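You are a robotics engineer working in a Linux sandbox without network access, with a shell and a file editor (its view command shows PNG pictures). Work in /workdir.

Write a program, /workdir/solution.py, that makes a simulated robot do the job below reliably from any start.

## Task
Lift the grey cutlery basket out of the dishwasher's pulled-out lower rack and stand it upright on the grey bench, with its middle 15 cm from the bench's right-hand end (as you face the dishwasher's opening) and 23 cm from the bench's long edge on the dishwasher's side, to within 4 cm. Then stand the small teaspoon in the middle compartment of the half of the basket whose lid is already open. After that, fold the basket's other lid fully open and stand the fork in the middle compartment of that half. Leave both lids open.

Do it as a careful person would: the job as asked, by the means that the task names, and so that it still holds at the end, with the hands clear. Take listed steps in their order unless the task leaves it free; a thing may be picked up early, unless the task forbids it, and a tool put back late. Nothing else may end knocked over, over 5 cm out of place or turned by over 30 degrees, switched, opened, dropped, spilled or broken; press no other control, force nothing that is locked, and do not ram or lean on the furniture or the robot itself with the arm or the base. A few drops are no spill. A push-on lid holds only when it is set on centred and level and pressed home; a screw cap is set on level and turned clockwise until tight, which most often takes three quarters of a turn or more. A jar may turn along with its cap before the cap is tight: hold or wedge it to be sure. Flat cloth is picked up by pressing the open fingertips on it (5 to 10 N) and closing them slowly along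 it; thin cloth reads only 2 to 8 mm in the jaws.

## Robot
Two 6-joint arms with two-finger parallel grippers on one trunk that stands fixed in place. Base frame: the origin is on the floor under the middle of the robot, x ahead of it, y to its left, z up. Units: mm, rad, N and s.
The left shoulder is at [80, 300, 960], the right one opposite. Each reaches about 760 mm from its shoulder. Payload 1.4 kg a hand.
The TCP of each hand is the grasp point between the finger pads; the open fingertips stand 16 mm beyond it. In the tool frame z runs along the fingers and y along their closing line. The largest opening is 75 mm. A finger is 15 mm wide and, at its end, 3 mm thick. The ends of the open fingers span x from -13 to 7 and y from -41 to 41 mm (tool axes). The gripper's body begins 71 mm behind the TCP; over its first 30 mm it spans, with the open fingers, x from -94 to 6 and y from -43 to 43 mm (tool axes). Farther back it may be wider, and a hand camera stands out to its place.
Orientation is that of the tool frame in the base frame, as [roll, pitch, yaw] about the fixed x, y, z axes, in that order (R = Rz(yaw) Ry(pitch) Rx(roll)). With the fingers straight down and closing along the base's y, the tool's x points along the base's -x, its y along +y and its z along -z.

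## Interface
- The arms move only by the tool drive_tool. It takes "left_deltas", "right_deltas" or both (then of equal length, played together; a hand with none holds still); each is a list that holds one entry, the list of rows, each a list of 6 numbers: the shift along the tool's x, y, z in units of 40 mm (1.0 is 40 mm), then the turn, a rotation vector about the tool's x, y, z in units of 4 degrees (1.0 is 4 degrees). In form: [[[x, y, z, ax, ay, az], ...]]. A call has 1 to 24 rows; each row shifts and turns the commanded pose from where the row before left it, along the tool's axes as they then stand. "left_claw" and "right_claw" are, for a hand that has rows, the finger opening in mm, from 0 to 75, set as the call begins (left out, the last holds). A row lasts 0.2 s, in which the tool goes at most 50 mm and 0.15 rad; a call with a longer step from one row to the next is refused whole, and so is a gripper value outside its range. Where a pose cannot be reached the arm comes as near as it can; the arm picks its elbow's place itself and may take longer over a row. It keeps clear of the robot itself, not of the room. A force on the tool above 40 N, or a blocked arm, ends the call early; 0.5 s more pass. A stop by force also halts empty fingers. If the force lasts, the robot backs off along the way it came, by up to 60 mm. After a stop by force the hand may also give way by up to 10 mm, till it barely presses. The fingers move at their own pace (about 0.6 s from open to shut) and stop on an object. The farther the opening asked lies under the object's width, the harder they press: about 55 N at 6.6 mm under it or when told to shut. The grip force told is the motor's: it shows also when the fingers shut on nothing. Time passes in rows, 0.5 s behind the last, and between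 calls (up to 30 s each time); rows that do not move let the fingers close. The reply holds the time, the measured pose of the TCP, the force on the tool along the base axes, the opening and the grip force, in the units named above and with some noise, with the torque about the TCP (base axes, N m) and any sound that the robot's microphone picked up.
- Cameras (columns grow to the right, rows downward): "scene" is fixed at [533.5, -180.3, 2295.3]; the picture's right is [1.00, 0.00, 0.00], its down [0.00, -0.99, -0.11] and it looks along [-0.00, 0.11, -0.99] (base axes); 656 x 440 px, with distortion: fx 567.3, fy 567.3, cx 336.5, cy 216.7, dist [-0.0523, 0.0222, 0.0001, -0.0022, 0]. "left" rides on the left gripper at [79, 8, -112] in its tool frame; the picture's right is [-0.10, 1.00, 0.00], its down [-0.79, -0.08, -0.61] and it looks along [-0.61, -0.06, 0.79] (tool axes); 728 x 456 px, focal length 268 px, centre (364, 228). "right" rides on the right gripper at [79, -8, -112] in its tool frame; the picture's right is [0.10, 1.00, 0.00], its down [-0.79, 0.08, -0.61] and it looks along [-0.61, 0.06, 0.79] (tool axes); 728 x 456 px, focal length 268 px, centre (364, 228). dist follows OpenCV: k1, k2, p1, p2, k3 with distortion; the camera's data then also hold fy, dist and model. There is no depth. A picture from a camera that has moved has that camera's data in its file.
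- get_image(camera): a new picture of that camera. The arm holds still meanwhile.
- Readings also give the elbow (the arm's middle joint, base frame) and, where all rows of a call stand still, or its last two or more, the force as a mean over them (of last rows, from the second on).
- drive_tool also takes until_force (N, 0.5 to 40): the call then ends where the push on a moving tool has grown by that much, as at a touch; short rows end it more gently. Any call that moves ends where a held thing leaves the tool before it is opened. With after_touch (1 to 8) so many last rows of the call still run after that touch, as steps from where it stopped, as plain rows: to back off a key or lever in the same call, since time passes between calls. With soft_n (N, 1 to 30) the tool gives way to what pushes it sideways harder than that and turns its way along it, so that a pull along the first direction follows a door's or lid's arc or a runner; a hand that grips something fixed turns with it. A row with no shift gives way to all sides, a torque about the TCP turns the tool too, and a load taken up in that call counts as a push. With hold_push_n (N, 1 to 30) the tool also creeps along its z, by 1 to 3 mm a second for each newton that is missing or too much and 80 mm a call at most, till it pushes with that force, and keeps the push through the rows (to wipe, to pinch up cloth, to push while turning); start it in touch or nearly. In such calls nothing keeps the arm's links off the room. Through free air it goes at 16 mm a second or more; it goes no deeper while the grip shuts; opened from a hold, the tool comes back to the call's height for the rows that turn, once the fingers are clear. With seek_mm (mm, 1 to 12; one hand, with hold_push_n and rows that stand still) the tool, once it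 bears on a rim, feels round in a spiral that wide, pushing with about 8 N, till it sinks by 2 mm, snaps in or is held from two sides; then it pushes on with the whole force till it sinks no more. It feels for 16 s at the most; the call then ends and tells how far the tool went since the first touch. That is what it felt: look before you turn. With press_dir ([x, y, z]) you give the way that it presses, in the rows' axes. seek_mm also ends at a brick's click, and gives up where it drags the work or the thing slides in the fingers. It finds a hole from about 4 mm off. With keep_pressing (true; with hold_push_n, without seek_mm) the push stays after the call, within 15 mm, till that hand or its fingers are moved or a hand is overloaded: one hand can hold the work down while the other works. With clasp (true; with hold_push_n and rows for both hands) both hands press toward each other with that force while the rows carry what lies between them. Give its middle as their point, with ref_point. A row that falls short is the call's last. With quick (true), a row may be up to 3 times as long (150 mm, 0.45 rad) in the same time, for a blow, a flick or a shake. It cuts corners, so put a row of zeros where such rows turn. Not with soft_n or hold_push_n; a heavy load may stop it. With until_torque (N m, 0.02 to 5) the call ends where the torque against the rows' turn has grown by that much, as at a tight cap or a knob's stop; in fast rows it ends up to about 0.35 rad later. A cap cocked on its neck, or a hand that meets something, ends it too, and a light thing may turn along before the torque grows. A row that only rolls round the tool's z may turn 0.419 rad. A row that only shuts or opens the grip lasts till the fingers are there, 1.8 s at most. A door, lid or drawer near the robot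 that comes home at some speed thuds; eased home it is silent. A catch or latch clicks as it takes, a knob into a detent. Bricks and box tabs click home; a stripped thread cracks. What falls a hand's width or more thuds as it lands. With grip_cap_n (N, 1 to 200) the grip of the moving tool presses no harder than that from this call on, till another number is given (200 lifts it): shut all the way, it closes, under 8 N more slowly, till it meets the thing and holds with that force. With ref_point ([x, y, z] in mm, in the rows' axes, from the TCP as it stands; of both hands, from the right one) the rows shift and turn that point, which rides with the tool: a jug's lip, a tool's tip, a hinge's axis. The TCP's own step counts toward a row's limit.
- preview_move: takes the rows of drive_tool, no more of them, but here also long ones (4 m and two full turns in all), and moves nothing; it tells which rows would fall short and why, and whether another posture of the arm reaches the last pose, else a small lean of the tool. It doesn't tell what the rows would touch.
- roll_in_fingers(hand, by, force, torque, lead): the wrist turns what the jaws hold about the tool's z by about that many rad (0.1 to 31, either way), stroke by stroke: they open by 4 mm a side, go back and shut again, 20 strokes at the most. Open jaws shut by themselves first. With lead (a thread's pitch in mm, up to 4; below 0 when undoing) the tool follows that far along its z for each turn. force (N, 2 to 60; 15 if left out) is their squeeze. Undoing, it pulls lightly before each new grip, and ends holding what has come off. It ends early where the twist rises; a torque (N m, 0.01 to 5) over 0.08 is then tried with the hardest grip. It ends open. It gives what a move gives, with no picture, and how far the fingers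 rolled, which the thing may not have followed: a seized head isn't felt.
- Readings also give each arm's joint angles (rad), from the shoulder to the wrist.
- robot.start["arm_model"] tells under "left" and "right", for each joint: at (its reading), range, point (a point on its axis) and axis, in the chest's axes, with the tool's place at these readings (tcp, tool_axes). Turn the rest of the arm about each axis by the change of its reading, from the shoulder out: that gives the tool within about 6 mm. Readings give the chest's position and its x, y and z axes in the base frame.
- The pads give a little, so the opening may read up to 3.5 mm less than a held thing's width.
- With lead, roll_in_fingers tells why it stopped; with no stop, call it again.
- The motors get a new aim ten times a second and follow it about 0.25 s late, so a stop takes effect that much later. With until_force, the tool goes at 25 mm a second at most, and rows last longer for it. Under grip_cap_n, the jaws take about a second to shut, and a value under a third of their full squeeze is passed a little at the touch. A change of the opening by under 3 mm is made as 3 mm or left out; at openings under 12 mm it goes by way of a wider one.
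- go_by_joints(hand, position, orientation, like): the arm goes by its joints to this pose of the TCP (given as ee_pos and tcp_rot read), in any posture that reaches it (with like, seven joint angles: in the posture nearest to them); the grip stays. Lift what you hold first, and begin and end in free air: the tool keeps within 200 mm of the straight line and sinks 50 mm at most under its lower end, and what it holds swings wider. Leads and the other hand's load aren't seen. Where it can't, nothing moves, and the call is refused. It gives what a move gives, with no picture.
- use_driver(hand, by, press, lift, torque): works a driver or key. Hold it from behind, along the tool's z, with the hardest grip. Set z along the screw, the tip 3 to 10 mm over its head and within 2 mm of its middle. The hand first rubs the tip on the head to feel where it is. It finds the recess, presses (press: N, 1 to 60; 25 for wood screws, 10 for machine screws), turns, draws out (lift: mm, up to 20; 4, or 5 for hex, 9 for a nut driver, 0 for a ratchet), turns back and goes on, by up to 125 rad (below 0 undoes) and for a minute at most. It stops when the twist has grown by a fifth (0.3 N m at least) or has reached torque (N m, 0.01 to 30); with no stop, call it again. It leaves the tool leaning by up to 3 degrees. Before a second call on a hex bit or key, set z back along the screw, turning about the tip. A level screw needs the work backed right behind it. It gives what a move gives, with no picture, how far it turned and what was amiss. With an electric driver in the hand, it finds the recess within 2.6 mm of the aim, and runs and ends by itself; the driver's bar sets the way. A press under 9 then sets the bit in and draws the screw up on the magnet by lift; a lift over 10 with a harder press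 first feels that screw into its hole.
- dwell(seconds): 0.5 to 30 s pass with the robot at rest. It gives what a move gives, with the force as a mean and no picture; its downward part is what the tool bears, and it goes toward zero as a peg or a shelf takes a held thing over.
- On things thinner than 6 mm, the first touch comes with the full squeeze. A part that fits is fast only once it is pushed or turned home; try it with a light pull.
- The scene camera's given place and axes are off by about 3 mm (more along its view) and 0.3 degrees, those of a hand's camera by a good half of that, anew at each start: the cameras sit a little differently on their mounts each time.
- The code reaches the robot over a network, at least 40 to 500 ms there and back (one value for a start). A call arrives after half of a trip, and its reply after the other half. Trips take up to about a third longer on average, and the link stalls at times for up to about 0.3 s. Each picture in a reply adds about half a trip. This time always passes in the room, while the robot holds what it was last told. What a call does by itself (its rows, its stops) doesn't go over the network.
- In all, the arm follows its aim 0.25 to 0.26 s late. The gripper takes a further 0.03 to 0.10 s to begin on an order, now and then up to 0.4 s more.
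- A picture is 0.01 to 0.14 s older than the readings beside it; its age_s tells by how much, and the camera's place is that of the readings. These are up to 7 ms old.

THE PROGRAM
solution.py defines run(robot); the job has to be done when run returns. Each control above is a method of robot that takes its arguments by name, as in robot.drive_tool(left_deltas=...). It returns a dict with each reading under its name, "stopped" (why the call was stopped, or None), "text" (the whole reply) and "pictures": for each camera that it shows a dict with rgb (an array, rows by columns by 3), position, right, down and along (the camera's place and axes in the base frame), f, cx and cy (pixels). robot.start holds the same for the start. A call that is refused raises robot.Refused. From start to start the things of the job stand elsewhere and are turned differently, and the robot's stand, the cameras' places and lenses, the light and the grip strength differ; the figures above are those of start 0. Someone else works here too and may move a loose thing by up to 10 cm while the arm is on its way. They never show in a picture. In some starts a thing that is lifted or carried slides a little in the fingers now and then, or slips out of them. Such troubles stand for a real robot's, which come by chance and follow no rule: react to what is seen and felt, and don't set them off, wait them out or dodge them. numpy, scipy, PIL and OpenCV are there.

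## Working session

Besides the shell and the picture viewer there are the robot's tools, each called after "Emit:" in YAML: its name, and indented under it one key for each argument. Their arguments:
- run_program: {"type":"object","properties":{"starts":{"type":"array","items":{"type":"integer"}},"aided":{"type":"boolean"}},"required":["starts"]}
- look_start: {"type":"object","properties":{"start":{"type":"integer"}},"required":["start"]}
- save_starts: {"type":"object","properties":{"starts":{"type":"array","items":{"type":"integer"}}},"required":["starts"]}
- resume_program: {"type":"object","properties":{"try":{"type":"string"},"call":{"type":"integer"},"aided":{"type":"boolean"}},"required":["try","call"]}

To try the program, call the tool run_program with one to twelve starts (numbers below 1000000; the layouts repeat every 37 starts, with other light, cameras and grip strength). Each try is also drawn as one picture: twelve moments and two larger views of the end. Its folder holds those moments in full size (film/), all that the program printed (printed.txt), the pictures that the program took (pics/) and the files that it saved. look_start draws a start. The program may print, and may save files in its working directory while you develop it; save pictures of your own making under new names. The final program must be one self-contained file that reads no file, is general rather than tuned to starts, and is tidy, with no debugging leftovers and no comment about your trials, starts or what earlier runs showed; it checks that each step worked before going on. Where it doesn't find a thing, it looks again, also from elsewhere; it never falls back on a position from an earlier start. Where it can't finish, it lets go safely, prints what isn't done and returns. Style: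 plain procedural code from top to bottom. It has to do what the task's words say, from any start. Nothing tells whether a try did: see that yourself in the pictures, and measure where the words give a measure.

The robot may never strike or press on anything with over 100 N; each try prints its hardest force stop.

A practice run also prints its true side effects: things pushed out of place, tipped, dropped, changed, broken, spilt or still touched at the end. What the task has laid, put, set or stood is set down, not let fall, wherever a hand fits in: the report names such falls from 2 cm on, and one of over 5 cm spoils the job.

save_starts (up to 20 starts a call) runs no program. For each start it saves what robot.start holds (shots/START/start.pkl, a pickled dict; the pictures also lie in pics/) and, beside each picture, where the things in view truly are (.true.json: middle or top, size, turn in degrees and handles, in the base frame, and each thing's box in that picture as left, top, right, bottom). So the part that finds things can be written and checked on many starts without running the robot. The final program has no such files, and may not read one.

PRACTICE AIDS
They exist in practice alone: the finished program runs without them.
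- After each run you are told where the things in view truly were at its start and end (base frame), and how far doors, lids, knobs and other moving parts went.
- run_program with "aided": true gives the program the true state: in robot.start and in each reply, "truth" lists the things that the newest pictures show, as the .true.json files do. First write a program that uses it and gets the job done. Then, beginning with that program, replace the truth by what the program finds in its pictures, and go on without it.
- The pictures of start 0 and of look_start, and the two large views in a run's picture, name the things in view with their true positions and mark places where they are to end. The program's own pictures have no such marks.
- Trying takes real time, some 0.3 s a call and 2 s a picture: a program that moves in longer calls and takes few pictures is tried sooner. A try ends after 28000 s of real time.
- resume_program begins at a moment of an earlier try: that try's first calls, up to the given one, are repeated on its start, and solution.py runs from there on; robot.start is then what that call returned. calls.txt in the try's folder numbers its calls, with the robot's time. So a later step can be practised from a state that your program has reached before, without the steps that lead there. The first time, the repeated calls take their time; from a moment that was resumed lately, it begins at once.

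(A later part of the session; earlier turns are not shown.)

```bash
cd /workdir && cat parts/00_head* parts/10_geometry* parts/20_vision*
```

```text
"""Moves the cutlery basket from the dishwasher to the bench and stands the teaspoon and the fork in it.

Lengths are in mm, angles in rad, and a pose is a 4 x 4 matrix in the robot's base frame.
"""
import cv2
import numpy as np
from numpy.linalg import inv, norm
from scipy.optimize import least_squares
from scipy.spatial.transform import Rotation

DEG = np.pi / 180

# The robot.
SIDE = {'left': -1, 'right': 1}
UPPER_ARM, FOREARM, WRIST_LINK, HAND_LINK = 264, np.array([245., 0, 60]), 74, np.array([44, 0, 166.3])
JOINT_LOW = np.array([-2.583, -1.536, 0.035, -1.536, 0.035, -2.059])
JOINT_HIGH = np.array([3.019, 2.059, 3.054, 1.536, 3.107, 2.059])
FRICTION = np.array([0.12, 0.33, 0.3, 0.22, 0.24, 0.27]) * DEG
FINGERTIP = np.array([-3., 0, 16])
EMPTY, ON_EDGE = 0.35, 4  # openings read with nothing in the jaws, and with cutlery that has rolled onto its edge
OFFSET_SPREAD = np.array([0.6, 3, 4, 5, 2, 3]) * DEG
PARKED = np.array([0, -45, 112, 78, 90, 0]) * DEG
AT_WORK = np.array([0, 28, 103, 49, 90, 0]) * DEG

# The furniture.
BENCH_TOP, BENCH_WIDTH = 710, 730
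RACK_FLOOR, RACK_GRIP = 837, np.array([(0, y, 1020) for y in range(-84, 85, 14)])

# The basket, in its own frame: origin under its middle, y along its handle, x toward the half that is shut at first.
BAR_MIDDLE, BAR_BOW, POST = 213.3, 13.5, 106.5
HANDLE = np.array([(0, y, BAR_MIDDLE - BAR_BOW * (y / POST) ** 2) for y in range(-102, 103, 17)])
FROM_ABOVE = [10, 10, 1, 0.01, 0.01, 0.1]  # how far a first guess from the scene camera may be off
HINGE, LID_WIDTH, TAB_END, LID_OPEN = (12, 128), 70, 79, 86 * DEG
BOTH_OPEN = {1: LID_OPEN, -1: LID_OPEN}
LIFT, HOP, SAG, DRAW_BACK, LEANS = 200, 45, 30, 40, np.array([0, 3, 6, 8]) * DEG

# The cutlery as it lies, from the handle's end to the head: place along it, half width, height of its edge.
CUTLERY = {
    'teaspoon': np.array([[-70, 2.5, 4], [-67, 4.5, 3.5], [-56, 5, 3], [-40, 4.8, 4], [-10, 3.2, 9], [12, 2.6, 13], [20, 2.8, 11.5],
                          [24, 4.8, 10.5], [30, 11, 9], [38, 14.2, 8.5], [46, 14.7, 8.5], [55, 13.2, 8.5], [63, 9.8, 9], [68, 5.5, 9],
                          [70, 1, 8.5]]),
    'fork': np.array([[-97.5, 2.3, 5], [-94, 6, 4.5], [-80, 6.3, 3], [-50, 6.2, 5.5], [-20, 4.8, 9.5], [5, 3.2, 12], [15, 3.7, 13],
                      [25, 7, 12], [35, 11, 10], [45, 12.7, 6.5], [60, 13, 2.5], [80, 12.2, 10], [97.5, 10.7, 21]]),
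}
END_GRIPS, RELAY_GRIPS = {'teaspoon': [-48], 'fork': [-72, -56]}, {'teaspoon': [-48, -25], 'fork': [-56, -25]}
HALF = {'teaspoon': -1, 'fork': 1}

NO_LOAD = np.zeros((0, 4))
NOW, ARM, WORLD = {}, {}, {}  # the newest readings, each arm's state, and what is known of the room


class Setback(Exception):
    """A step did not go as it should."""


# ---------------------------------------------------------------- geometry and kinematics

def turn(axis, angle):
    """Rotation matrices about the x, y or z axis (0, 1, 2), for one angle or many."""
    c, s = np.cos(angle), np.sin(angle)
    i, j = (axis + 1) % 3, (axis + 2) % 3
    rot = np.zeros(np.shape(angle) + (3, 3))
    rot[..., axis, axis] = 1
    rot[..., i, i], rot[..., i, j], rot[..., j, i], rot[..., j, j] = c, -s, s, c
    return rot


def spin(vector):
    return Rotation.from_rotvec(vector).as_matrix()


def spin_vector(rot):
    return Rotation.from_matrix(rot).as_rotvec()


def unit(v):
    return v / norm(v, axis=-1, keepdims=True)


def heading(v):
    return np.arctan2(v[1], v[0])


def pose_of(position, rot=np.eye(3)):
    pose = np.zeros(np.broadcast_shapes(np.shape(position)[:-1], rot.shape[:-2]) + (4, 4))
    pose[..., :3, :3], pose[..., :3, 3], pose[..., 3, 3] = rot, position, 1
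    return pose


def upright(position, yaw):
    return pose_of(position, turn(2, yaw))


def shifted(pose, shift):
    """The pose moved along the base axes."""
    return pose_of(pose[..., :3, 3] + shift, pose[..., :3, :3])


def backed(poses, distance):
    """Tool poses drawn back along the fingers."""
    return poses @ pose_of([0, 0, -distance])


def raised(poses, heights):
    """Ways straight up from each of the poses."""
    return np.stack([shifted(poses, [0, 0, height]) for height in heights], -3)


def combinations(*values):
    return [grid.ravel() for grid in np.meshgrid(*values, indexing='ij')]


def apply(pose, points):
    return np.asarray(points, float) @ pose[:3, :3].T + pose[:3, 3]


def apply_each(poses, points):
    return points @ poses[:, :3, :3].transpose(0, 2, 1) + poses[:, None, :3, 3]


def pointing(yaw, pitch, roll=0.0):
    """Tool axes with the fingers along yaw and pitched down; at no roll the camera is underneath."""
    return turn(2, yaw) @ turn(1, pitch + np.pi / 2) @ turn(2, roll)


def between(start, end, step=25.0, turn_step=0.07):
    """Poses along the straight way from start to end, the end included."""
    twist = spin_vector(end[:3, :3] @ start[:3, :3].T)
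    shift = end[:3, 3] - start[:3, 3]
    count = int(max(norm(shift) / step, norm(twist) / turn_step)) + 1
    part = np.arange(1, count + 1)[:, None] / count
    return pose_of(start[:3, 3] + part * shift, spin(part * twist) @ start[:3, :3])


def bows(start, end, count, spread):
    """Ways from start to end: the straight one, then ever more bowed ones; spread is for x, y, z and yaw."""
    straight = between(start, end, 20, 0.08)
    swell = np.sin(np.linspace(0, np.pi, len(straight) + 1)[1:])[:, None]
    bow = np.random.default_rng(0).normal(size=(count, 1, 4)) * spread * np.linspace(0, 1, count)[:, None, None] * swell
    return pose_of(straight[:, :3, 3] + bow[..., :3], turn(2, bow[..., 3]) @ straight[:, :3, :3])


def links(hand, q):
    """Tool pose, and the shoulder, elbow, wrist and hand joints, for joint angles of shape (..., 6)."""
    side = SIDE[hand]
    swing = turn(2, side * q[..., 0])
    shoulder = [60, -300 * side, 960] + swing @ [20, 0, 0]
    elbow = shoulder + swing @ turn(1, q[..., 1]) @ [0, 0, UPPER_ARM]
    wrist = elbow + swing @ turn(1, q[..., 1] + q[..., 2] - np.pi / 2) @ FOREARM
    bend = swing @ turn(1, q[..., 1] + q[..., 2] + q[..., 3] - np.pi / 2)
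    knuckle = wrist + bend @ [WRIST_LINK, 0, 0]
    rot = bend @ turn(2, side * (np.pi / 2 - q[..., 4])) @ turn(0, side * q[..., 5]) @ turn(1, np.pi / 2)
    return pose_of(knuckle + rot @ HAND_LINK, rot), shoulder, elbow, wrist, knuckle, bend[..., 2]


def tool_at(hand, q):
    return links(hand, q)[0]


def joints_for(hand, pose):
    """Joint angles for tool poses of shape (..., 4, 4); NaN where the arm is too short."""
    side = SIDE[hand]
    x, y, z = np.moveaxis(pose[..., :3, 3] - pose[..., :3, :3] @ HAND_LINK - [60, -300 * side, 960], -1, 0)
    swing = np.arctan2(y, x)
    rot = turn(2, -swing) @ pose[..., :3, :3] @ turn(1, -np.pi / 2)
    yaw = np.arcsin(np.clip(rot[..., 1, 0], -1, 1))
    pitch = np.arctan2(-rot[..., 2, 0], rot[..., 0, 0])
    rest = turn(2, -yaw) @ turn(1, -pitch) @ rot
    out, up = np.hypot(x, y) - 20 - WRIST_LINK * np.cos(pitch), z + WRIST_LINK * np.sin(pitch)
    lower = norm(FOREARM)
    cos = (out ** 2 + up ** 2 - UPPER_ARM ** 2 - lower ** 2) / (2 * UPPER_ARM * lower)
    fold = np.arccos(np.where(np.abs(cos) <= 1, cos, np.nan))
    lift = np.arctan2(out, up) - np.arctan2(lower * np.sin(fold), UPPER_ARM + lower * np.cos(fold))
    elbow = fold + np.arctan2(FOREARM[2], FOREARM[0])
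    wrist = (pitch - lift - elbow + 1.5 * np.pi) % (2 * np.pi) - np.pi
    roll = np.arctan2(rest[..., 2, 1], rest[..., 1, 1])
    return np.stack([side * swing, lift, elbow, wrist, np.pi / 2 - side * yaw, side * roll], -1)


# ---------------------------------------------------------------- pictures

def camera_of(reply, name):
    """A picture with its lens and its pose, whose axes are the picture's right, down and along.

    Its light is the logarithm of its colours, with tint counting more than shade, and NaN where the hand hides the room.
    """
    picture = reply['pictures'][name]
    rgb, axes = np.asarray(picture['rgb'], np.float32), np.array([picture['right'], picture['down'], picture['along']]).T
    lens = np.array([[picture['f'], 0, picture['cx']], [0, picture.get('fy', picture['f']), picture['cy']], [0, 0, 1]])
    light = np.log(cv2.GaussianBlur(rgb, (0, 0), 0.6) + 8)
    return {'name': name, 'rgb': rgb, 'light': 5 * light - 4 * light.mean(2, keepdims=True), 'lens': lens,
            'dist': np.array(picture.get('dist', np.zeros(5)), float), 'pose': pose_of(picture['position'], spin(spin_vector(axes)))}


def project(cam, points):
    local = apply(inv(cam['pose']), points)
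    x, y = np.moveaxis(np.clip(local[..., :2] / np.maximum(local[..., 2:], 1e-3), -3, 3), -1, 0)
    k1, k2, p1, p2, k3 = cam['dist']
    r2 = x * x + y * y
    gain = 1 + r2 * (k1 + r2 * (k2 + r2 * k3))
    bent = [x * gain + 2 * p1 * x * y + p2 * (r2 + 2 * x * x), y * gain + 2 * p2 * x * y + p1 * (r2 + 2 * y * y)]
    return np.stack(bent, -1) * np.diag(cam['lens'])[:2] + cam['lens'][:2, 2]


def rays(cam, pixels):
    flat = cv2.undistortPoints(np.asarray(pixels, float).reshape(-1, 1, 2), cam['lens'], cam['dist'])[:, 0]
    return unit(np.c_[flat, np.ones(len(flat))]) @ cam['pose'][:3, :3].T


def on_level(cam, pixels, height):
    way, eye = rays(cam, pixels), cam['pose'][:3, 3]
    return eye + way * (height - eye[2]) / way[:, 2:]


def sample(image, pixels):
    """The image at a two-dimensional array of pixel places; NaN outside it."""
    return cv2.remap(image, pixels.astype(np.float32), None, cv2.INTER_LINEAR,
                     borderMode=cv2.BORDER_CONSTANT, borderValue=(np.nan,) * 4)


def blank(cam, image, points):
    """Fills the image with NaN where the camera sees the body that the points span."""
    cv2.fillConvexPoly(image, cv2.convexHull(np.int32(project(cam, np.reshape(points, (-1, 3))))), (np.nan,) * 3)


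def corners(xs, ys, zs):
    return np.transpose(combinations(xs, ys, zs))


def hide_hand(cam, tool, opening):
    """Marks the part of a hand camera's picture that shows the hand itself."""
    finger = np.array([[7, -2, 18], [7, 6, 18], [-10, -2, 18], [8, 26, -48], [8, 30, -72], [8, -2, -72], [-95, -2, -55]]) + [0, opening / 2, 0]
    for part in (finger, finger * [1, -1, 1], corners([-95, 10], [-48, 48], [-65, -150])):
        blank(cam, cam['light'], apply(tool, part))


def in_view(cam, pixels):
    return np.isfinite(sample(cam['light'], pixels[None])[0, :, 0])


def edge_misfit(cam):
    """A function that tells how far each straight edge in the picture is from running in given directions."""
    grey = np.uint8(255 * (cam['rgb'].mean(2) / 255) ** 0.7)
    ends = cv2.createLineSegmentDetector().detect(grey)[0][:, 0]
    length = norm(ends[:, :2] - ends[:, 2:], axis=1)
    useful = (length > 18) & in_view(cam, (ends[:, :2] + ends[:, 2:]) / 2)
    ends, length = ends[useful], length[useful]
    first, second = rays(cam, ends[:, :2]), rays(cam, ends[:, 2:])
    normal, middle = unit(np.cross(first, second)), unit(first + second)

    def misfit(directions):
        error = directions @ normal.T / np.sqrt(np.maximum(1 - (directions @ middle.T) ** 2, 0.01))
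        return np.take_along_axis(error, np.abs(error).argmin(-2)[..., None, :], -2)[..., 0, :]
    return misfit, length


def level_directions(cam):
    """Yaws in a quarter turn, and how much straight edge runs along or across each."""
    misfit, length = edge_misfit(cam)
    yaws = np.arange(0, 90, 0.1) * DEG
    return yaws, np.exp(-(misfit(turn(2, -yaws)[:, :2]) / 0.015) ** 2) @ length


def camera_twist(cam, yaws):
    """The small rotation that squares the picture with the room's edges, and its covariance."""
    misfit, length = edge_misfit(cam)
    room = np.vstack([turn(2, -yaw)[:2] for yaw in yaws] + [[0, 0, 1]])
    tries = np.mgrid[-9:10, -9:10, -9:10].reshape(3, -1).T * DEG
    support = np.concatenate([np.exp(-(misfit(room @ spin(part)) / 0.015) ** 2) @ length for part in np.array_split(tries, 20)])
    fit = least_squares(lambda twist: misfit(room @ spin(twist)) * np.sqrt(length) / 0.04, tries[support.argmax()], loss='cauchy')
    return fit.x, inv(fit.jac.T @ fit.jac + np.eye(3))


# ---------------------------------------------------------------- finding the basket and the furniture

def teal_patches(cam):
    """The outlines of the teal things in the picture, as arrays of pixel places; faint or tiny ones are left out."""
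    red, green, blue = cv2.split(np.log(cv2.GaussianBlur(cam['rgb'], (0, 0), 0.7) + 6))
    teal = np.minimum(green, blue + 0.4) - red
    teal = (teal - np.percentile(teal[teal < 0.16], 75)) * (blue < green + 0.34)
    nearby = cv2.dilate(teal, np.ones((5, 5)))
    fine = np.uint8(cv2.resize(teal - np.maximum(0.12, 0.3 * nearby), None, fx=2, fy=2) > 0)
    outlines = [outline[:, 0] for outline in cv2.findContours(fine, cv2.RETR_EXTERNAL, cv2.CHAIN_APPROX_NONE)[0]]
    outlines = [outline for outline in outlines if nearby[outline[:, 1] // 2, outline[:, 0] // 2].mean() > 0.17]
    least = 60 + 0.04 * max(map(cv2.contourArea, outlines), default=0)
    return [outline / 2 - 0.25 for outline in outlines if cv2.contourArea(outline) > least]


def handle_distance(points):
    """Signed distance from points in the basket's frame to its arched handle."""
    x, y, z = np.abs(points[..., 0]), np.abs(points[..., 1]), points[..., 2]
    arch = np.abs(np.maximum(z - BAR_MIDDLE + BAR_BOW * (y / POST) ** 2, y - POST))
    across, through = x - 6.8, np.maximum(arch - 2.3, 131 - z)
    return np.hypot(np.maximum(across, 0), np.maximum(through, 0)) + np.minimum(np.maximum(across, through), 0) - 3.4


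def nearest_to_handle(basket, eyes, ways):
    """For each ray, the point where it comes closest to the handle, in the basket's frame."""
    eyes, ways = apply(inv(basket), eyes)[:, None], (ways @ basket[:3, :3])[:, None]
    depth = np.sum(([0, 0, 180] - eyes) * ways, -1)
    for steps in (np.arange(-130, 131, 4), np.arange(-3, 3.1, 0.75)):
        points = eyes + (depth + steps)[..., None] * ways
        depth = depth + steps[handle_distance(points).argmin(1), None]
    return (eyes + depth[..., None] * ways)[:, 0], depth[:, 0]


def outline_rays(cam, basket, within):
    """For the teal outlines near the handle: eye, ray, outward direction and angle per pixel, one row a point."""
    rows = [np.zeros((0, 10))]
    for outline in teal_patches(cam):
        outward = unit(np.roll(outline, -4, 0) - np.roll(outline, 4, 0) + 1e-6)[:, ::-1] * [-1, 1]
        chosen = np.flatnonzero(in_view(cam, outline + 2 * outward))[::1 + len(outline) // 400]
        if len(chosen) > 20:
            way = rays(cam, outline[chosen])
            eye, beside = np.tile(cam['pose'][:3, 3], (len(way), 1)), rays(cam, (outline + outward)[chosen]) - way
            near = handle_distance(nearest_to_handle(basket, eye, way)[0]) < within
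            rows.append(np.c_[eye, way, unit(beside), norm(beside, axis=1)][near & (near.mean() > 0.3)])
    return np.vstack(rows)


def fit_basket(cam, basket, spread):
    """The basket's pose from the outline of its handle, or None.

    spread tells how far the guess may be off: along the basket's x, y and z, then about them.
    A seventh unknown is by how many pixels the light makes the handle look stouter.
    """
    rows = outline_rays(cam, basket, 2.5 * spread[0] + 10)
    if len(rows) < 60:
        return None
    bar, change, spread = pose_of([0, 0, BAR_MIDDLE]), np.zeros(7), np.r_[spread, 0.4]
    for loose in np.r_[np.geomspace(1.5 * spread[0], 0.3, 24), [0.3] * 6]:
        found = basket @ bar @ pose_of(change[:3], spin(change[3:6])) @ inv(bar)
        points, depth = nearest_to_handle(found, rows[:, :3], rows[:, 3:6])
        pixel = np.abs(depth) * rows[:, 9]
        error = handle_distance(points) - change[6] * pixel
        normal = handle_distance(points[:, None] + 0.3 * np.eye(3)) - handle_distance(points[:, None] - 0.3 * np.eye(3))
        way, outward = rows[:, 3:6] @ found[:3, :3], rows[:, 6:9] @ found[:3, :3]
        normal = unit(normal - way * np.sum(normal * way, 1, keepdims=True) + 1e-9)
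        agrees = np.sum(normal * outward, 1) > 0.6
        slope, scale = np.c_[normal, np.cross(points - bar[:3, 3], normal), pixel], np.hypot(loose, 0.7 * pixel)
        weight = 0.2 * agrees / (scale * (1 + (error / scale / 1.5) ** 2)) ** 2
        stiffness = slope.T @ (slope * weight[:, None]) + np.diag(1 / np.square(spread))
        change = change + np.linalg.solve(stiffness, slope.T @ (weight * error) - change / np.square(spread))
    close = agrees & (np.abs(error) < 0.6 + pixel)
    covered = len(np.unique(points[close, 1] // 10))
    fit_basket.info = close.mean(), change[6], covered, found  #D
    return found if close.mean() > 0.35 and covered > 13 else None


def hinge(basket, half, angle):
    """The frame of the lid of one half (+1 or -1): x runs from the hinge to the tab, z is the lid's upper face."""
    return basket @ upright([half * HINGE[0], 0, HINGE[1]], np.pi * (half < 0)) @ pose_of([0, 0, 0], turn(1, -angle))


def lid_angle(cam, basket, half):
    """The angle at which the grid of the lid fits the picture best, and how well it fits there."""
    ribs = [(x, y, 0, 0, 1) for x in (10, 24, 45, 58) for y in np.arange(-97.5, 98, 15)]
    bars = [(x, y, 0, 1, 0) for x in (35, LID_WIDTH - 1.5) for y in np.arange(-90, 91, 15)]
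    grid = np.array(ribs + bars)
    across, along = 4.5 * grid[:, [3, 4, 2]], 4 * grid[:, [4, 3, 2]]
    shifts = np.mgrid[-3:3.1:1.5, -4:4.1:1.33, 0:1].reshape(3, -1).T[:, None]
    light = cam['light'].mean(2)
    fits = []
    for angle in np.arange(-2, 92, 0.75) * DEG:
        lid = hinge(basket, half, angle)
        middle, *round_it = (sample(light, project(cam, apply(lid, grid[:, :3] + shifts + step)))
                             for step in (0, across, -across, along, -along))
        change = np.tanh(np.abs(np.array(round_it) - middle) / 0.3)
        fits.append((np.nan_to_num(change[:2].min(0) - change[2:].mean(0)).mean(1).max(), angle))
    return max(fits)[::-1]


def teal_bars(cam, line, height=0):
    """Poses at which a line of points that runs along y lies on teal, with none beside it or beyond its ends; the best first."""
    teal = np.zeros(cam['rgb'].shape[:2], np.float32)
    for outline in teal_patches(cam):
        cv2.fillPoly(teal, [np.int32(outline * 16)], 1, shift=4)
    pixels = np.argwhere(teal)[:, ::-1]
    if not len(pixels):
        return []
    middle = line[len(line) // 2]
    places = on_level(cam, np.random.default_rng(0).permutation(pixels)[:1500], height + middle[2]) - middle
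    poses = upright(places[:, None], np.arange(0, 180, 4) * DEG).reshape(-1, 4, 4)
    points = np.vstack([line, line[::2] + [26, 0, 0], line[::2] - [26, 0, 0], line[[0, -1]] + [[0, -22, 0], [0, 22, 0]]])
    weights = np.r_[np.full(len(line), 1 / len(line)), np.full(len(line) + 1, -1 / len(line)), -0.15, -0.15]
    seen = sample(cv2.GaussianBlur(teal, (0, 0), 1.5), project(cam, apply_each(poses, points)).reshape(len(places), -1, 2))
    fit, bars = np.nan_to_num(seen).reshape(len(poses), -1) @ weights, []
    while fit.max() > 0.35 and len(bars) < 5:
        best = poses[fit.argmax()]
        same = (norm(poses[:, :3, 3] - best[:3, 3], axis=1) < 100) & (np.abs(poses[:, :3, 0] @ best[:3, 0]) > 0.8)
        bars.append(pose_of(poses[same & (fit > fit.max() - 0.04), :3, 3].mean(0), best[:3, :3]))
        fit[same] = 0
    return bars


def facing(pose, axis, way):
    """The pose, turned half round if need be so that the axis has a part along the way."""
    return pose @ upright([0, 0, 0], np.pi * (pose[:3, axis] @ way < 0))


def find_dishwasher(cam):
    """Poses of the lower rack's grip (y points the way the rack is pulled out) and of the basket behind it."""
    yaws, support = level_directions(cam)
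    grips = teal_bars(cam, RACK_GRIP)
    for handle in teal_bars(cam, HANDLE, RACK_FLOOR):
        for grip in sorted(grips, key=lambda grip: norm((grip - handle)[:2, 3])):
            behind, aside, _ = np.abs(apply(inv(grip), handle[:3, 3]))
            if 100 < behind < 300 and aside < 140 and abs(grip[:3, 0] @ handle[:3, 0]) < 0.5:
                off = (yaws - heading(grip[:, 1]) + np.pi / 4) % (np.pi / 2) - np.pi / 4
                washer = upright(grip[:3, 3], heading(grip[:, 1]) + off[np.argmax(support * (np.abs(off) < 7 * DEG))])
                basket = fit_basket(cam, facing(handle, 0, -handle[:3, 3]), FROM_ABOVE)
                if basket is not None:
                    return facing(washer, 1, (grip - handle)[:3, 3]), basket
    return None


def find_bench(cam, washer):
    """Pose of the bench top's corner between its right-hand end and its edge on the dishwasher's side.

    x runs along that edge and y across the bench.
    """
    yaws, support = level_directions(cam)
    off = (yaws - heading(washer[:, 0]) + np.pi / 4) % (np.pi / 2) - np.pi / 4
    rgb = cam['rgb'].copy()
    blank(cam, rgb, apply(washer, corners([-315, 315], [-500, 150], [BENCH_TOP, 820])))
    for hand in SIDE:
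        blank(cam, rgb, np.array(links(hand, read_joints(hand))[2:4])[:, None] + corners(*[[-45, 45]] * 3))
    x, y = np.meshgrid(np.arange(-1000, 600, 2.0), np.arange(-600, 900, 2.0))
    front, span = np.hypot(x, y - 350) < 110, BENCH_WIDTH // 2
    best, corner = 60, None
    for _ in range(3):
        peak = off[support.argmax()]
        support = support * (np.abs(off - peak) > 4 * DEG)
        frame = upright(washer[:3, 3] + [0, 0, BENCH_TOP], heading(washer[:, 0]) + peak)
        view = cv2.GaussianBlur(sample(rgb, project(cam, apply(frame, np.stack([x, y, 0 * x], -1)))), (0, 0), 1)
        light = np.log(view.mean(2) + 4)
        tint = (view[..., 0] - view[..., 2]) / (view.sum(2) + 12)
        unlike = np.maximum(np.abs(tint - np.nanmedian(tint[front])) / 0.14, (np.nanmedian(light[front]) - light) / 1.8)
        grey = np.clip(1.5 - 2 * unlike, 0, 1)
        end = np.nansum(grey[:, 4:] - grey[:, :-4], 0)
        edge = np.nansum((grey[4:] - grey[:-4])[:, end.argmax():], 1)
        edges = edge[:-span] - edge[span:]
        if min(end.max(), edges.max()) > best:
            best, corner = min(end.max(), edges.max()), frame @ pose_of([x[0, end.argmax() + 2], y[edges.argmax() + 2, 0], 0])
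    return corner
```

```bash
cd /workdir && cat parts/25_cutlery* parts/30_planning*
```

```text
# ---------------------------------------------------------------- finding the cutlery

def outline_of(name):
    """Points all round a piece of cutlery, in its own frame, and their outward normals."""
    shape = CUTLERY[name]
    loop = np.vstack([shape, shape[::-1] * [1, -1, 1], shape[:1]])
    run = np.r_[0, np.cumsum(norm(np.diff(loop, axis=0), axis=1))]
    places = np.arange(0, run[-1], 2.5)
    points, ahead = (np.stack([np.interp(places + more, run, column) for column in loop.T], 1) for more in (0, 0.1))
    return points, unit((ahead - points)[:, [1, 0, 2]] * [-1, 1, 0])


def outline_strength(cam, points, normals, poses, width):
    """For each pose, how well the picture has an edge all along the outline and a calm surface beyond."""
    edge, beside = (project(cam, apply_each(poses, spots)) for spots in (points, points + width * normals))
    inside, outside, beyond = (sample(cam['light'], edge + out * (beside - edge)) for out in (-1, 1, 3))
    shading = outside - beyond
    signs = np.nan_to_num(np.tanh(norm(inside - outside - 0.8 * shading, axis=2)) - np.tanh(norm(shading, axis=2)))
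    headward = points[:, 0] > np.percentile(points[:, 0], 58)
    parts = np.array([np.average(signs, 1, 1e-6 + (1 + 3 * normals[:, 0] ** 2) * (side * points[:, 1] > 0) * end)
                      for side in (1, -1) for end in (headward, ~headward)])
    return parts.mean(0) - 0.7 * parts.std(0)


def fit_outline(cam, points, normals, pose, spread):
    """The pose near a guess at which the outline fits best, and its strength; spread is in the pose's axes."""
    pixel = norm(pose[:3, 3] - cam['pose'][:3, 3]) / cam['lens'][0, 0]
    random, middle, deviation = np.random.default_rng(0), np.zeros(6), np.diag(spread)
    for width in np.geomspace(max(2.6, pixel), np.clip(2 * pixel, 1, max(1.65, pixel)), 9):
        tries = middle + random.normal(size=(400, 6)) @ deviation
        strength = outline_strength(cam, points, normals, pose @ pose_of(tries[:, :3], spin(tries[:, 3:])), width)
        best = tries[np.argsort(0.002 * np.square(tries / spread).sum(1) - strength)[:30]]
        middle, deviation = best.mean(0), np.linalg.cholesky(np.cov(best.T) + np.diag(np.square(spread)) * 1e-4).T
    pose = pose @ pose_of(middle[:3], spin(middle[3:]))
    return pose, outline_strength(cam, points, normals, pose[None], width)[0]


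def track_piece(cam, name, pose, pivot, spread):
    """Like fit_outline, for as much of a piece as is in view; spread is about a pivot in the piece's frame."""
    points, normals = outline_of(name)
    seen = in_view(cam, project(cam, apply(pose, points + 5 * normals))) & in_view(cam, project(cam, apply(pose, points + [6, 0, 0])))
    if seen.sum() < 30:
        return pose, 0
    found, strength = fit_outline(cam, points[seen] - pivot, normals[seen], pose @ pose_of(pivot), spread)
    return found @ pose_of(-pivot), strength


def within_bench(places):
    """How far each place is inside the bench's edges."""
    along, across = np.moveaxis(apply(inv(WORLD['bench']), places)[..., :2], -1, 0)
    return np.min([along, across, BENCH_WIDTH - across], 0)


def bare_bench(cam, places):
    """Whether each place is on the bench top and not hidden from the camera by the robot, the dishwasher or the basket."""
    eye, bare = cam['pose'][:3, 3], within_bench(places) > 2
    inverses, sizes = around_basket(cam['name'], 'bench', *CUTLERY)
    body, size = box(WORLD['basket'], (-90, 90), (-120, 120), (0, 135))
    for inverse, size in zip([*inverses, inv(body)], [*sizes, size]):
        size, start, way = size + 8, apply(inverse, eye), (places[::3, ::3] - eye) @ inverse[:3, :3].T + 1e-6
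        enter, leave = np.sort([(-size - start) / way, (size - start) / way], 0)
        passes = np.maximum(enter.max(-1), 0) > np.minimum(leave.min(-1), 1)
        bare &= np.kron(passes, np.ones((3, 3), bool))[:len(places), :len(places)]
    return bare


def find_cutlery(cam, centre, reach, height_doubt):
    """(merit, name, pose) of what looks like a fork or a teaspoon within reach of a place, the likeliest first."""
    step = 2.0
    span = np.arange(-reach - 120, reach + 120, step)
    places = np.stack([*np.meshgrid(span + centre[0], span + centre[1]), np.full((len(span), len(span)), BENCH_TOP)], -1)
    view = sample(cam['light'], project(cam, places + [0, 0, 7]))
    known = np.isfinite(view).all(2) & bare_bench(cam, places)
    if not known.any():
        return []
    view[~known] = np.median(view[known], 0)
    ground = cv2.medianBlur(np.uint8(np.clip(view * 36, 0, 255)), 25) / 36
    odd = np.float32(np.tanh(norm(view - ground, axis=2) / 0.8) * known)
    allowed = known & (norm(places[..., :2] - centre[:2], axis=2) < reach) & (within_bench(places) > 20)
    finds = []
    for name in CUTLERY:
        matches, tried = [], []
        for yaw in np.arange(0, 360, 4) * DEG:
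            body = np.zeros((115, 115), np.uint8)
            cv2.fillPoly(body, [np.int32(((outline_of(name)[0] @ turn(2, yaw).T)[:, :2] / step + 57) * 16)], 1, shift=4)
            ring = cv2.dilate(body, np.ones((11, 11))) - cv2.dilate(body, np.ones((3, 3)))
            score = cv2.filter2D(odd, -1, np.float32(body / body.sum() - 1.5 * ring / ring.sum())) * allowed
            matches.append((score.max(), places.reshape(-1, 3)[score.argmax()], yaw))
        for score, place, yaw in sorted(matches, key=lambda match: -match[0]):
            if len(tried) < 6 and score > 0.08 and all(norm(place - p) > 40 or abs(np.cos(yaw - y)) < 0.9 for p, y in tried):
                tried.append((place, yaw))
                for way in (yaw, yaw + np.pi):
                    pose, strength = fit_outline(cam, *outline_of(name), upright(place, way), [8, 3, height_doubt, 1e-3, 1e-3, 0.05])
                    finds.append((strength * (1.15 if name == 'fork' else 1), name, pose))
                    if strength < 0.03:
                        break
    distinct = []
    for find in sorted(finds, key=lambda find: -find[0]):
        if all((np.abs(apply(inv(pose), find[2][:3, 3])[:2]) > [90, 20]).any() for _, _, pose in distinct):
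            distinct.append(find)
    return distinct
# ---------------------------------------------------------------- keeping clear of things

def box(pose, xs, ys, zs):
    spans = np.array([xs, ys, zs], float)
    return pose @ pose_of(spans.mean(1)), np.ptp(spans, axis=1) / 2


def supposing(changes, function, *args):
    """What the function would give if the room were so changed."""
    real = dict(WORLD)
    WORLD.update(changes)
    try:
        return function(*args)
    finally:
        WORLD.update(real)


def obstacles(hand, skip=()):
    """Boxes round all that this hand's arm must not meet, but for the named things."""
    base = np.eye(4)
    things = {'robot': [box(base, (-80, 162), (-432, 432), (793, 856)), box(base, (-40, 40), (-40, 40), (856, 2000))]
              + [box(base, (12, 108), (y - 48, y + 48), (856, 925)) for y in (-300, 300)]}
    for beside in set(SIDE) - {hand}:
        tool, shoulder, elbow, wrist = links(beside, read_joints(beside) + ARM[beside]['offset'])[:4]
        things['arm', beside] = [box(tool, (-100, 100), (-62, 62), (-240, 16))]
        for a, b in ((shoulder, elbow), (elbow, wrist)):
            along = turn(2, heading(b - a)) @ turn(1, np.arccos(unit(b - a)[2]))
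            things['arm', beside].append(box(pose_of(a, along), (-60, 60), (-45, 45), (-45, norm(b - a) + 45)))
    if 'bench' in WORLD:
        washer = WORLD['washer']
        things['bench'] = [box(WORLD['bench'], (0, 1700), (0, BENCH_WIDTH), (-100, 0))]
        things['washer'] = [box(washer, (-300, 300), (-500, 138), (BENCH_TOP, 790)), box(washer, (-275, 275), (-500, 110), (790, 835)),
                            box(washer, (-305, 305), (-1100, -478), (0, 1650)), box(washer, (-95, 95), (-15, 12), (950, 1032))]
        things['rack'] = [box(washer, (-260, 260), (-500, 8), (835, 980))]
    if 'basket' in WORLD:
        basket = WORLD['basket']
        things['basket'] = [box(basket, (-3, 3), (-113, 113), (0, 120)), box(basket, (-13, 13), (-113, 113), (120, 131))]
        things['bar'] = [box(basket, (-10, 10), (-45, 45), (205, 219))]
        for half in (1, -1):
            things['basket'] += [box(basket, (half * 76, half * 81), (-113, 113), (0, 128)),
                                 box(basket, (-81, 81), (half * 28, half * 113), (0, 90)),
                                 box(basket, (-81, 81), (half * 108, half * 113), (90, 128)),
                                 box(basket, (-10, 10), (half * 100, half * 113), (128, 207))]
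            things['bar'].append(box(basket, (-10, 10), (half * 45, half * 100), (196, 216)))
            lid = hinge(basket, half, WORLD['lids'][half])
            things['basket'] += [box(lid, (0, LID_WIDTH), (-99, 99), (-3, 3)), box(lid, (LID_WIDTH, TAB_END), (-20, 20), (-3, 3))]
    for name, pose in WORLD['lying'].items():
        things[name] = [box(pose, CUTLERY[name][[0, -1], 0], (-14, 14), (0, CUTLERY[name][:, 2].max()))]
    for name, half in WORLD['standing'].items():
        things[name] = [box(WORLD['basket'], (half * 10, half * 110), (-60, 60), (90, np.ptp(CUTLERY[name][:, 0])))]
    boxes = [one for name, group in things.items() if name not in skip for one in group]
    return inv(np.array([pose for pose, _ in boxes])), np.array([size for _, size in boxes])


def around_basket(hand, *more):
    return obstacles(hand, skip=('basket', 'bar', *WORLD['standing'], *more))


def hand_balls(claw):
    """Balls (x, y, z, radius) in the tool frame that stand for the hand; those of the fingertips come first."""
    fin = [(5, 14), (-8, 14), (5, 5), (-15, 5), (5, -5), (-25, -5), (5, -15), (-35, -15), (5, -25), (-20, -25), (-46, -25),
           (5, -35), (-57, -35), (5, -45), (-30, -45), (-72, -45), (4, -55), (-20, -55), (-45, -55), (-70, -55), (-91, -55)]
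    balls = [(x, side * (claw / 2 + 2 + face * 0.3 * (14 - z)), z, 2) for x, z in fin for side in (1, -1) for face in (0, 1)]
    balls += [(x, y, -73, 12) for x in (-6, -32, -58, -84) for y in (-34, -11, 11, 34)]
    balls += [(-44, 0, z, 31) for z in (-105, -135, -165)]
    return np.array(balls + [(x, 0, -112, 12) for x in (0, 20, 40, 60)] + [(87, 0, -114, 22)], float)


def balls_of(name):
    """Balls on the basket's walls and floor or along a piece's edge, in its own frame."""
    if name in CUTLERY:
        return np.array([(*point, 1.5) for point in outline_of(name)[0][::3]])
    ring = [(x, y) for x in (-76, 76) for y in (-108, -54, 0, 54, 108)] + [(x, y) for x in (-25, 25) for y in (-108, 108)]
    floor = [(x, y, 5, 5) for x in (-25, 25) for y in (-54, 0, 54)]
    return np.array([(x, y, z, 5) for x, y in ring for z in (5, 70, 123)] + floor, float)


def carried(name, grip):
    """A thing's balls as seen from the tool that grips it so."""
    balls = balls_of(name)
    return np.c_[apply(inv(grip), balls[:, :3]), balls[:, 3]]


def arm_balls(hand, q, claw, load):
    """Centres and radii of balls round the hand, its load and the arm, for joint angles of shape (n, 6)."""
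    tool, shoulder, elbow, wrist, knuckle, motor = links(hand, q)
    local = np.vstack([hand_balls(claw), load])
    centres = apply_each(tool, local[:, :3])
    limbs = [(knuckle + 70 * motor, 38), (wrist + 50 * motor, 35), (wrist, 42), (elbow, 55), ((shoulder + elbow) / 2, 40)]
    limbs += [(elbow + part * (wrist - elbow), 38) for part in (0.2, 0.4, 0.6, 0.8)]
    return np.concatenate([centres, np.stack([c for c, _ in limbs], 1)], 1), np.r_[local[:, 3], [r for _, r in limbs]]


def box_distance(boxes, points):
    """Signed distance from each point to the nearest box."""
    flat, nearest = points.reshape(-1, 3).T.astype(np.float32), np.inf
    for inverse, size in zip(*map(np.float32, boxes)):
        over = np.abs(inverse[:3, :3] @ flat + inverse[:3, 3:]) - size[:, None]
        nearest = np.minimum(nearest, np.sqrt(np.square(np.maximum(over, 0)).sum(0)) + np.minimum(over.max(0), 0))
    return nearest.reshape(points.shape[:-1])


def room_to_stand(name, poses):
    """The room round a thing in each of these poses on the bench, toward other things and toward the bench's edges."""
    balls = balls_of(name)
    points = apply_each(poses, balls[:, :3])
    boxes = around_basket(None, 'bench') if name == 'basket' else obstacles(None, skip=('bench', name))
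    return np.minimum(box_distance(boxes, points) - balls[:, 3], within_bench(points)).min(1)


def clearance(hand, q, boxes, claw, load=NO_LOAD, tips=True):
    """The room that the arm has at each set of joint angles, toward the boxes and toward its own links."""
    centres, radii = arm_balls(hand, q + ARM[hand]['offset'], claw, load)
    gaps = (box_distance(boxes, centres) - radii)[:, 0 if tips else 16:].min(1)
    shoulder, elbow, wrist = links(hand, q + ARM[hand]['offset'])[1:4]
    outlying = np.r_[0, len(hand_balls(claw)) - 1 + np.arange(len(load) + 1)]
    for a, b in ((shoulder - [0, 0, 60], elbow), (elbow, wrist)):
        offset, limb = centres[:, outlying] - a[:, None], (b - a)[:, None]
        part = np.clip((offset * limb).sum(2) / np.square(limb).sum(2), 0, 1)[..., None]
        gaps = np.minimum(gaps, (norm(offset - part * limb, axis=2) - radii[outlying] - 35).min(1))
    outward = np.sum((links(hand, q)[4] - shoulder) * turn(2, SIDE[hand] * q[:, 0])[:, :, 0], 1)
    return np.minimum(gaps, outward - 10)


def joint_room(q):
    """How far the nearest joint is from its limit, or the elbow from being straight."""
    return np.nan_to_num(np.minimum(np.minimum(q - JOINT_LOW, JOINT_HIGH - q).min(-1), q[..., 2] - 0.42), nan=-1)


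def ease(hand, poses, boxes, claw, load=NO_LOAD, tips=True):
    """A mark in mm for each of n ways through k tool poses, shape (n, k, 4, 4); above zero it can be done."""
    q = joints_to_reach(hand, poses)
    spare_reach = np.nan_to_num(516 * (1 - np.cos(q[..., 2] / 2 - 0.12)))
    marks = np.minimum(200 * (joint_room(q) - 1.5 * DEG), 1.3 * spare_reach - 3).min(1)
    able = marks > -5
    if able.any():
        gaps = clearance(hand, q[able].reshape(-1, 6), boxes, claw, load, tips)
        marks[able] = np.minimum(marks[able], gaps.reshape(able.sum(), -1).min(1))
    return marks


def whim(count):
    """Random additions to marks, which grow with each setback so that a choice that failed is not made for ever."""
    return np.random.default_rng(WORLD['setbacks']).normal(size=count) * min(2 * WORLD['setbacks'], 6)


def joint_way(start, end, step):
    """Joint angles from start to end, the end included, so close that the tool moves by about step between them."""
    count = int(np.abs(end - start) @ [400, 350, 300, 200, 150, 60] / step) + 1
    return np.linspace(start, end, count + 1)[1:]


def route(hand, start, goal):
    """Sets of joint angles that lead to the goal through free air, or None."""
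    boxes, claw, load = obstacles(hand), ARM[hand]['claw'], ARM[hand]['load']
    ends, widening = np.array([start, goal]), 50 / (1 + WORLD['setbacks'] / 2)
    end_gaps = clearance(hand, ends, boxes, claw, load)

    def free(a, b):
        q = joint_way(a, b, 6)[::-1]
        needed = np.minimum(30, (end_gaps - 3 + widening * norm(q[:, None] - ends, axis=2)).min(1))
        checked = np.flatnonzero((np.arange(len(q)) % 4 == 0) | (needed < 20))
        return all((clearance(hand, q[part], boxes, claw, load) > needed[part]).all() for part in (checked[k::4] for k in range(4)) if len(part))

    def straightened(way):
        if len(way) < 3:
            return way[1:]
        skip = next(k for k in range(len(way) - 1, 0, -1) if k == 1 or free(way[0], way[k]))
        return [way[skip]] + straightened(way[skip:])

    if free(start, goal):
        return [goal]
    random, trees = np.random.default_rng(WORLD['setbacks']), ([[start]], [[goal]])
    for k in range(800):
        own, opposite = trees[k % 2], trees[1 - k % 2]
        way = own[-1 if random.random() < 0.5 else random.integers(len(own))]
        vias = np.clip(way[-1] + random.normal(size=(16, 6)) * random.uniform(0.05, 0.35), JOINT_LOW + 3 * DEG, JOINT_HIGH - 3 * DEG)
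        worth = np.minimum(clearance(hand, vias, boxes, claw, load), 70) - 30 * norm(vias - opposite[0][0], axis=1)
        via = vias[np.argmax(worth - 1000 * (joint_room(vias) < 0))]
        if free(way[-1], via):
            own.append(way + [via])
            for onward in (opposite[0], min(opposite, key=lambda other_way: norm(other_way[-1] - via))):
                if free(via, onward[-1]):
                    return straightened((own[-1] + onward[::-1])[::1 - 2 * (k % 2)])
    return None
```

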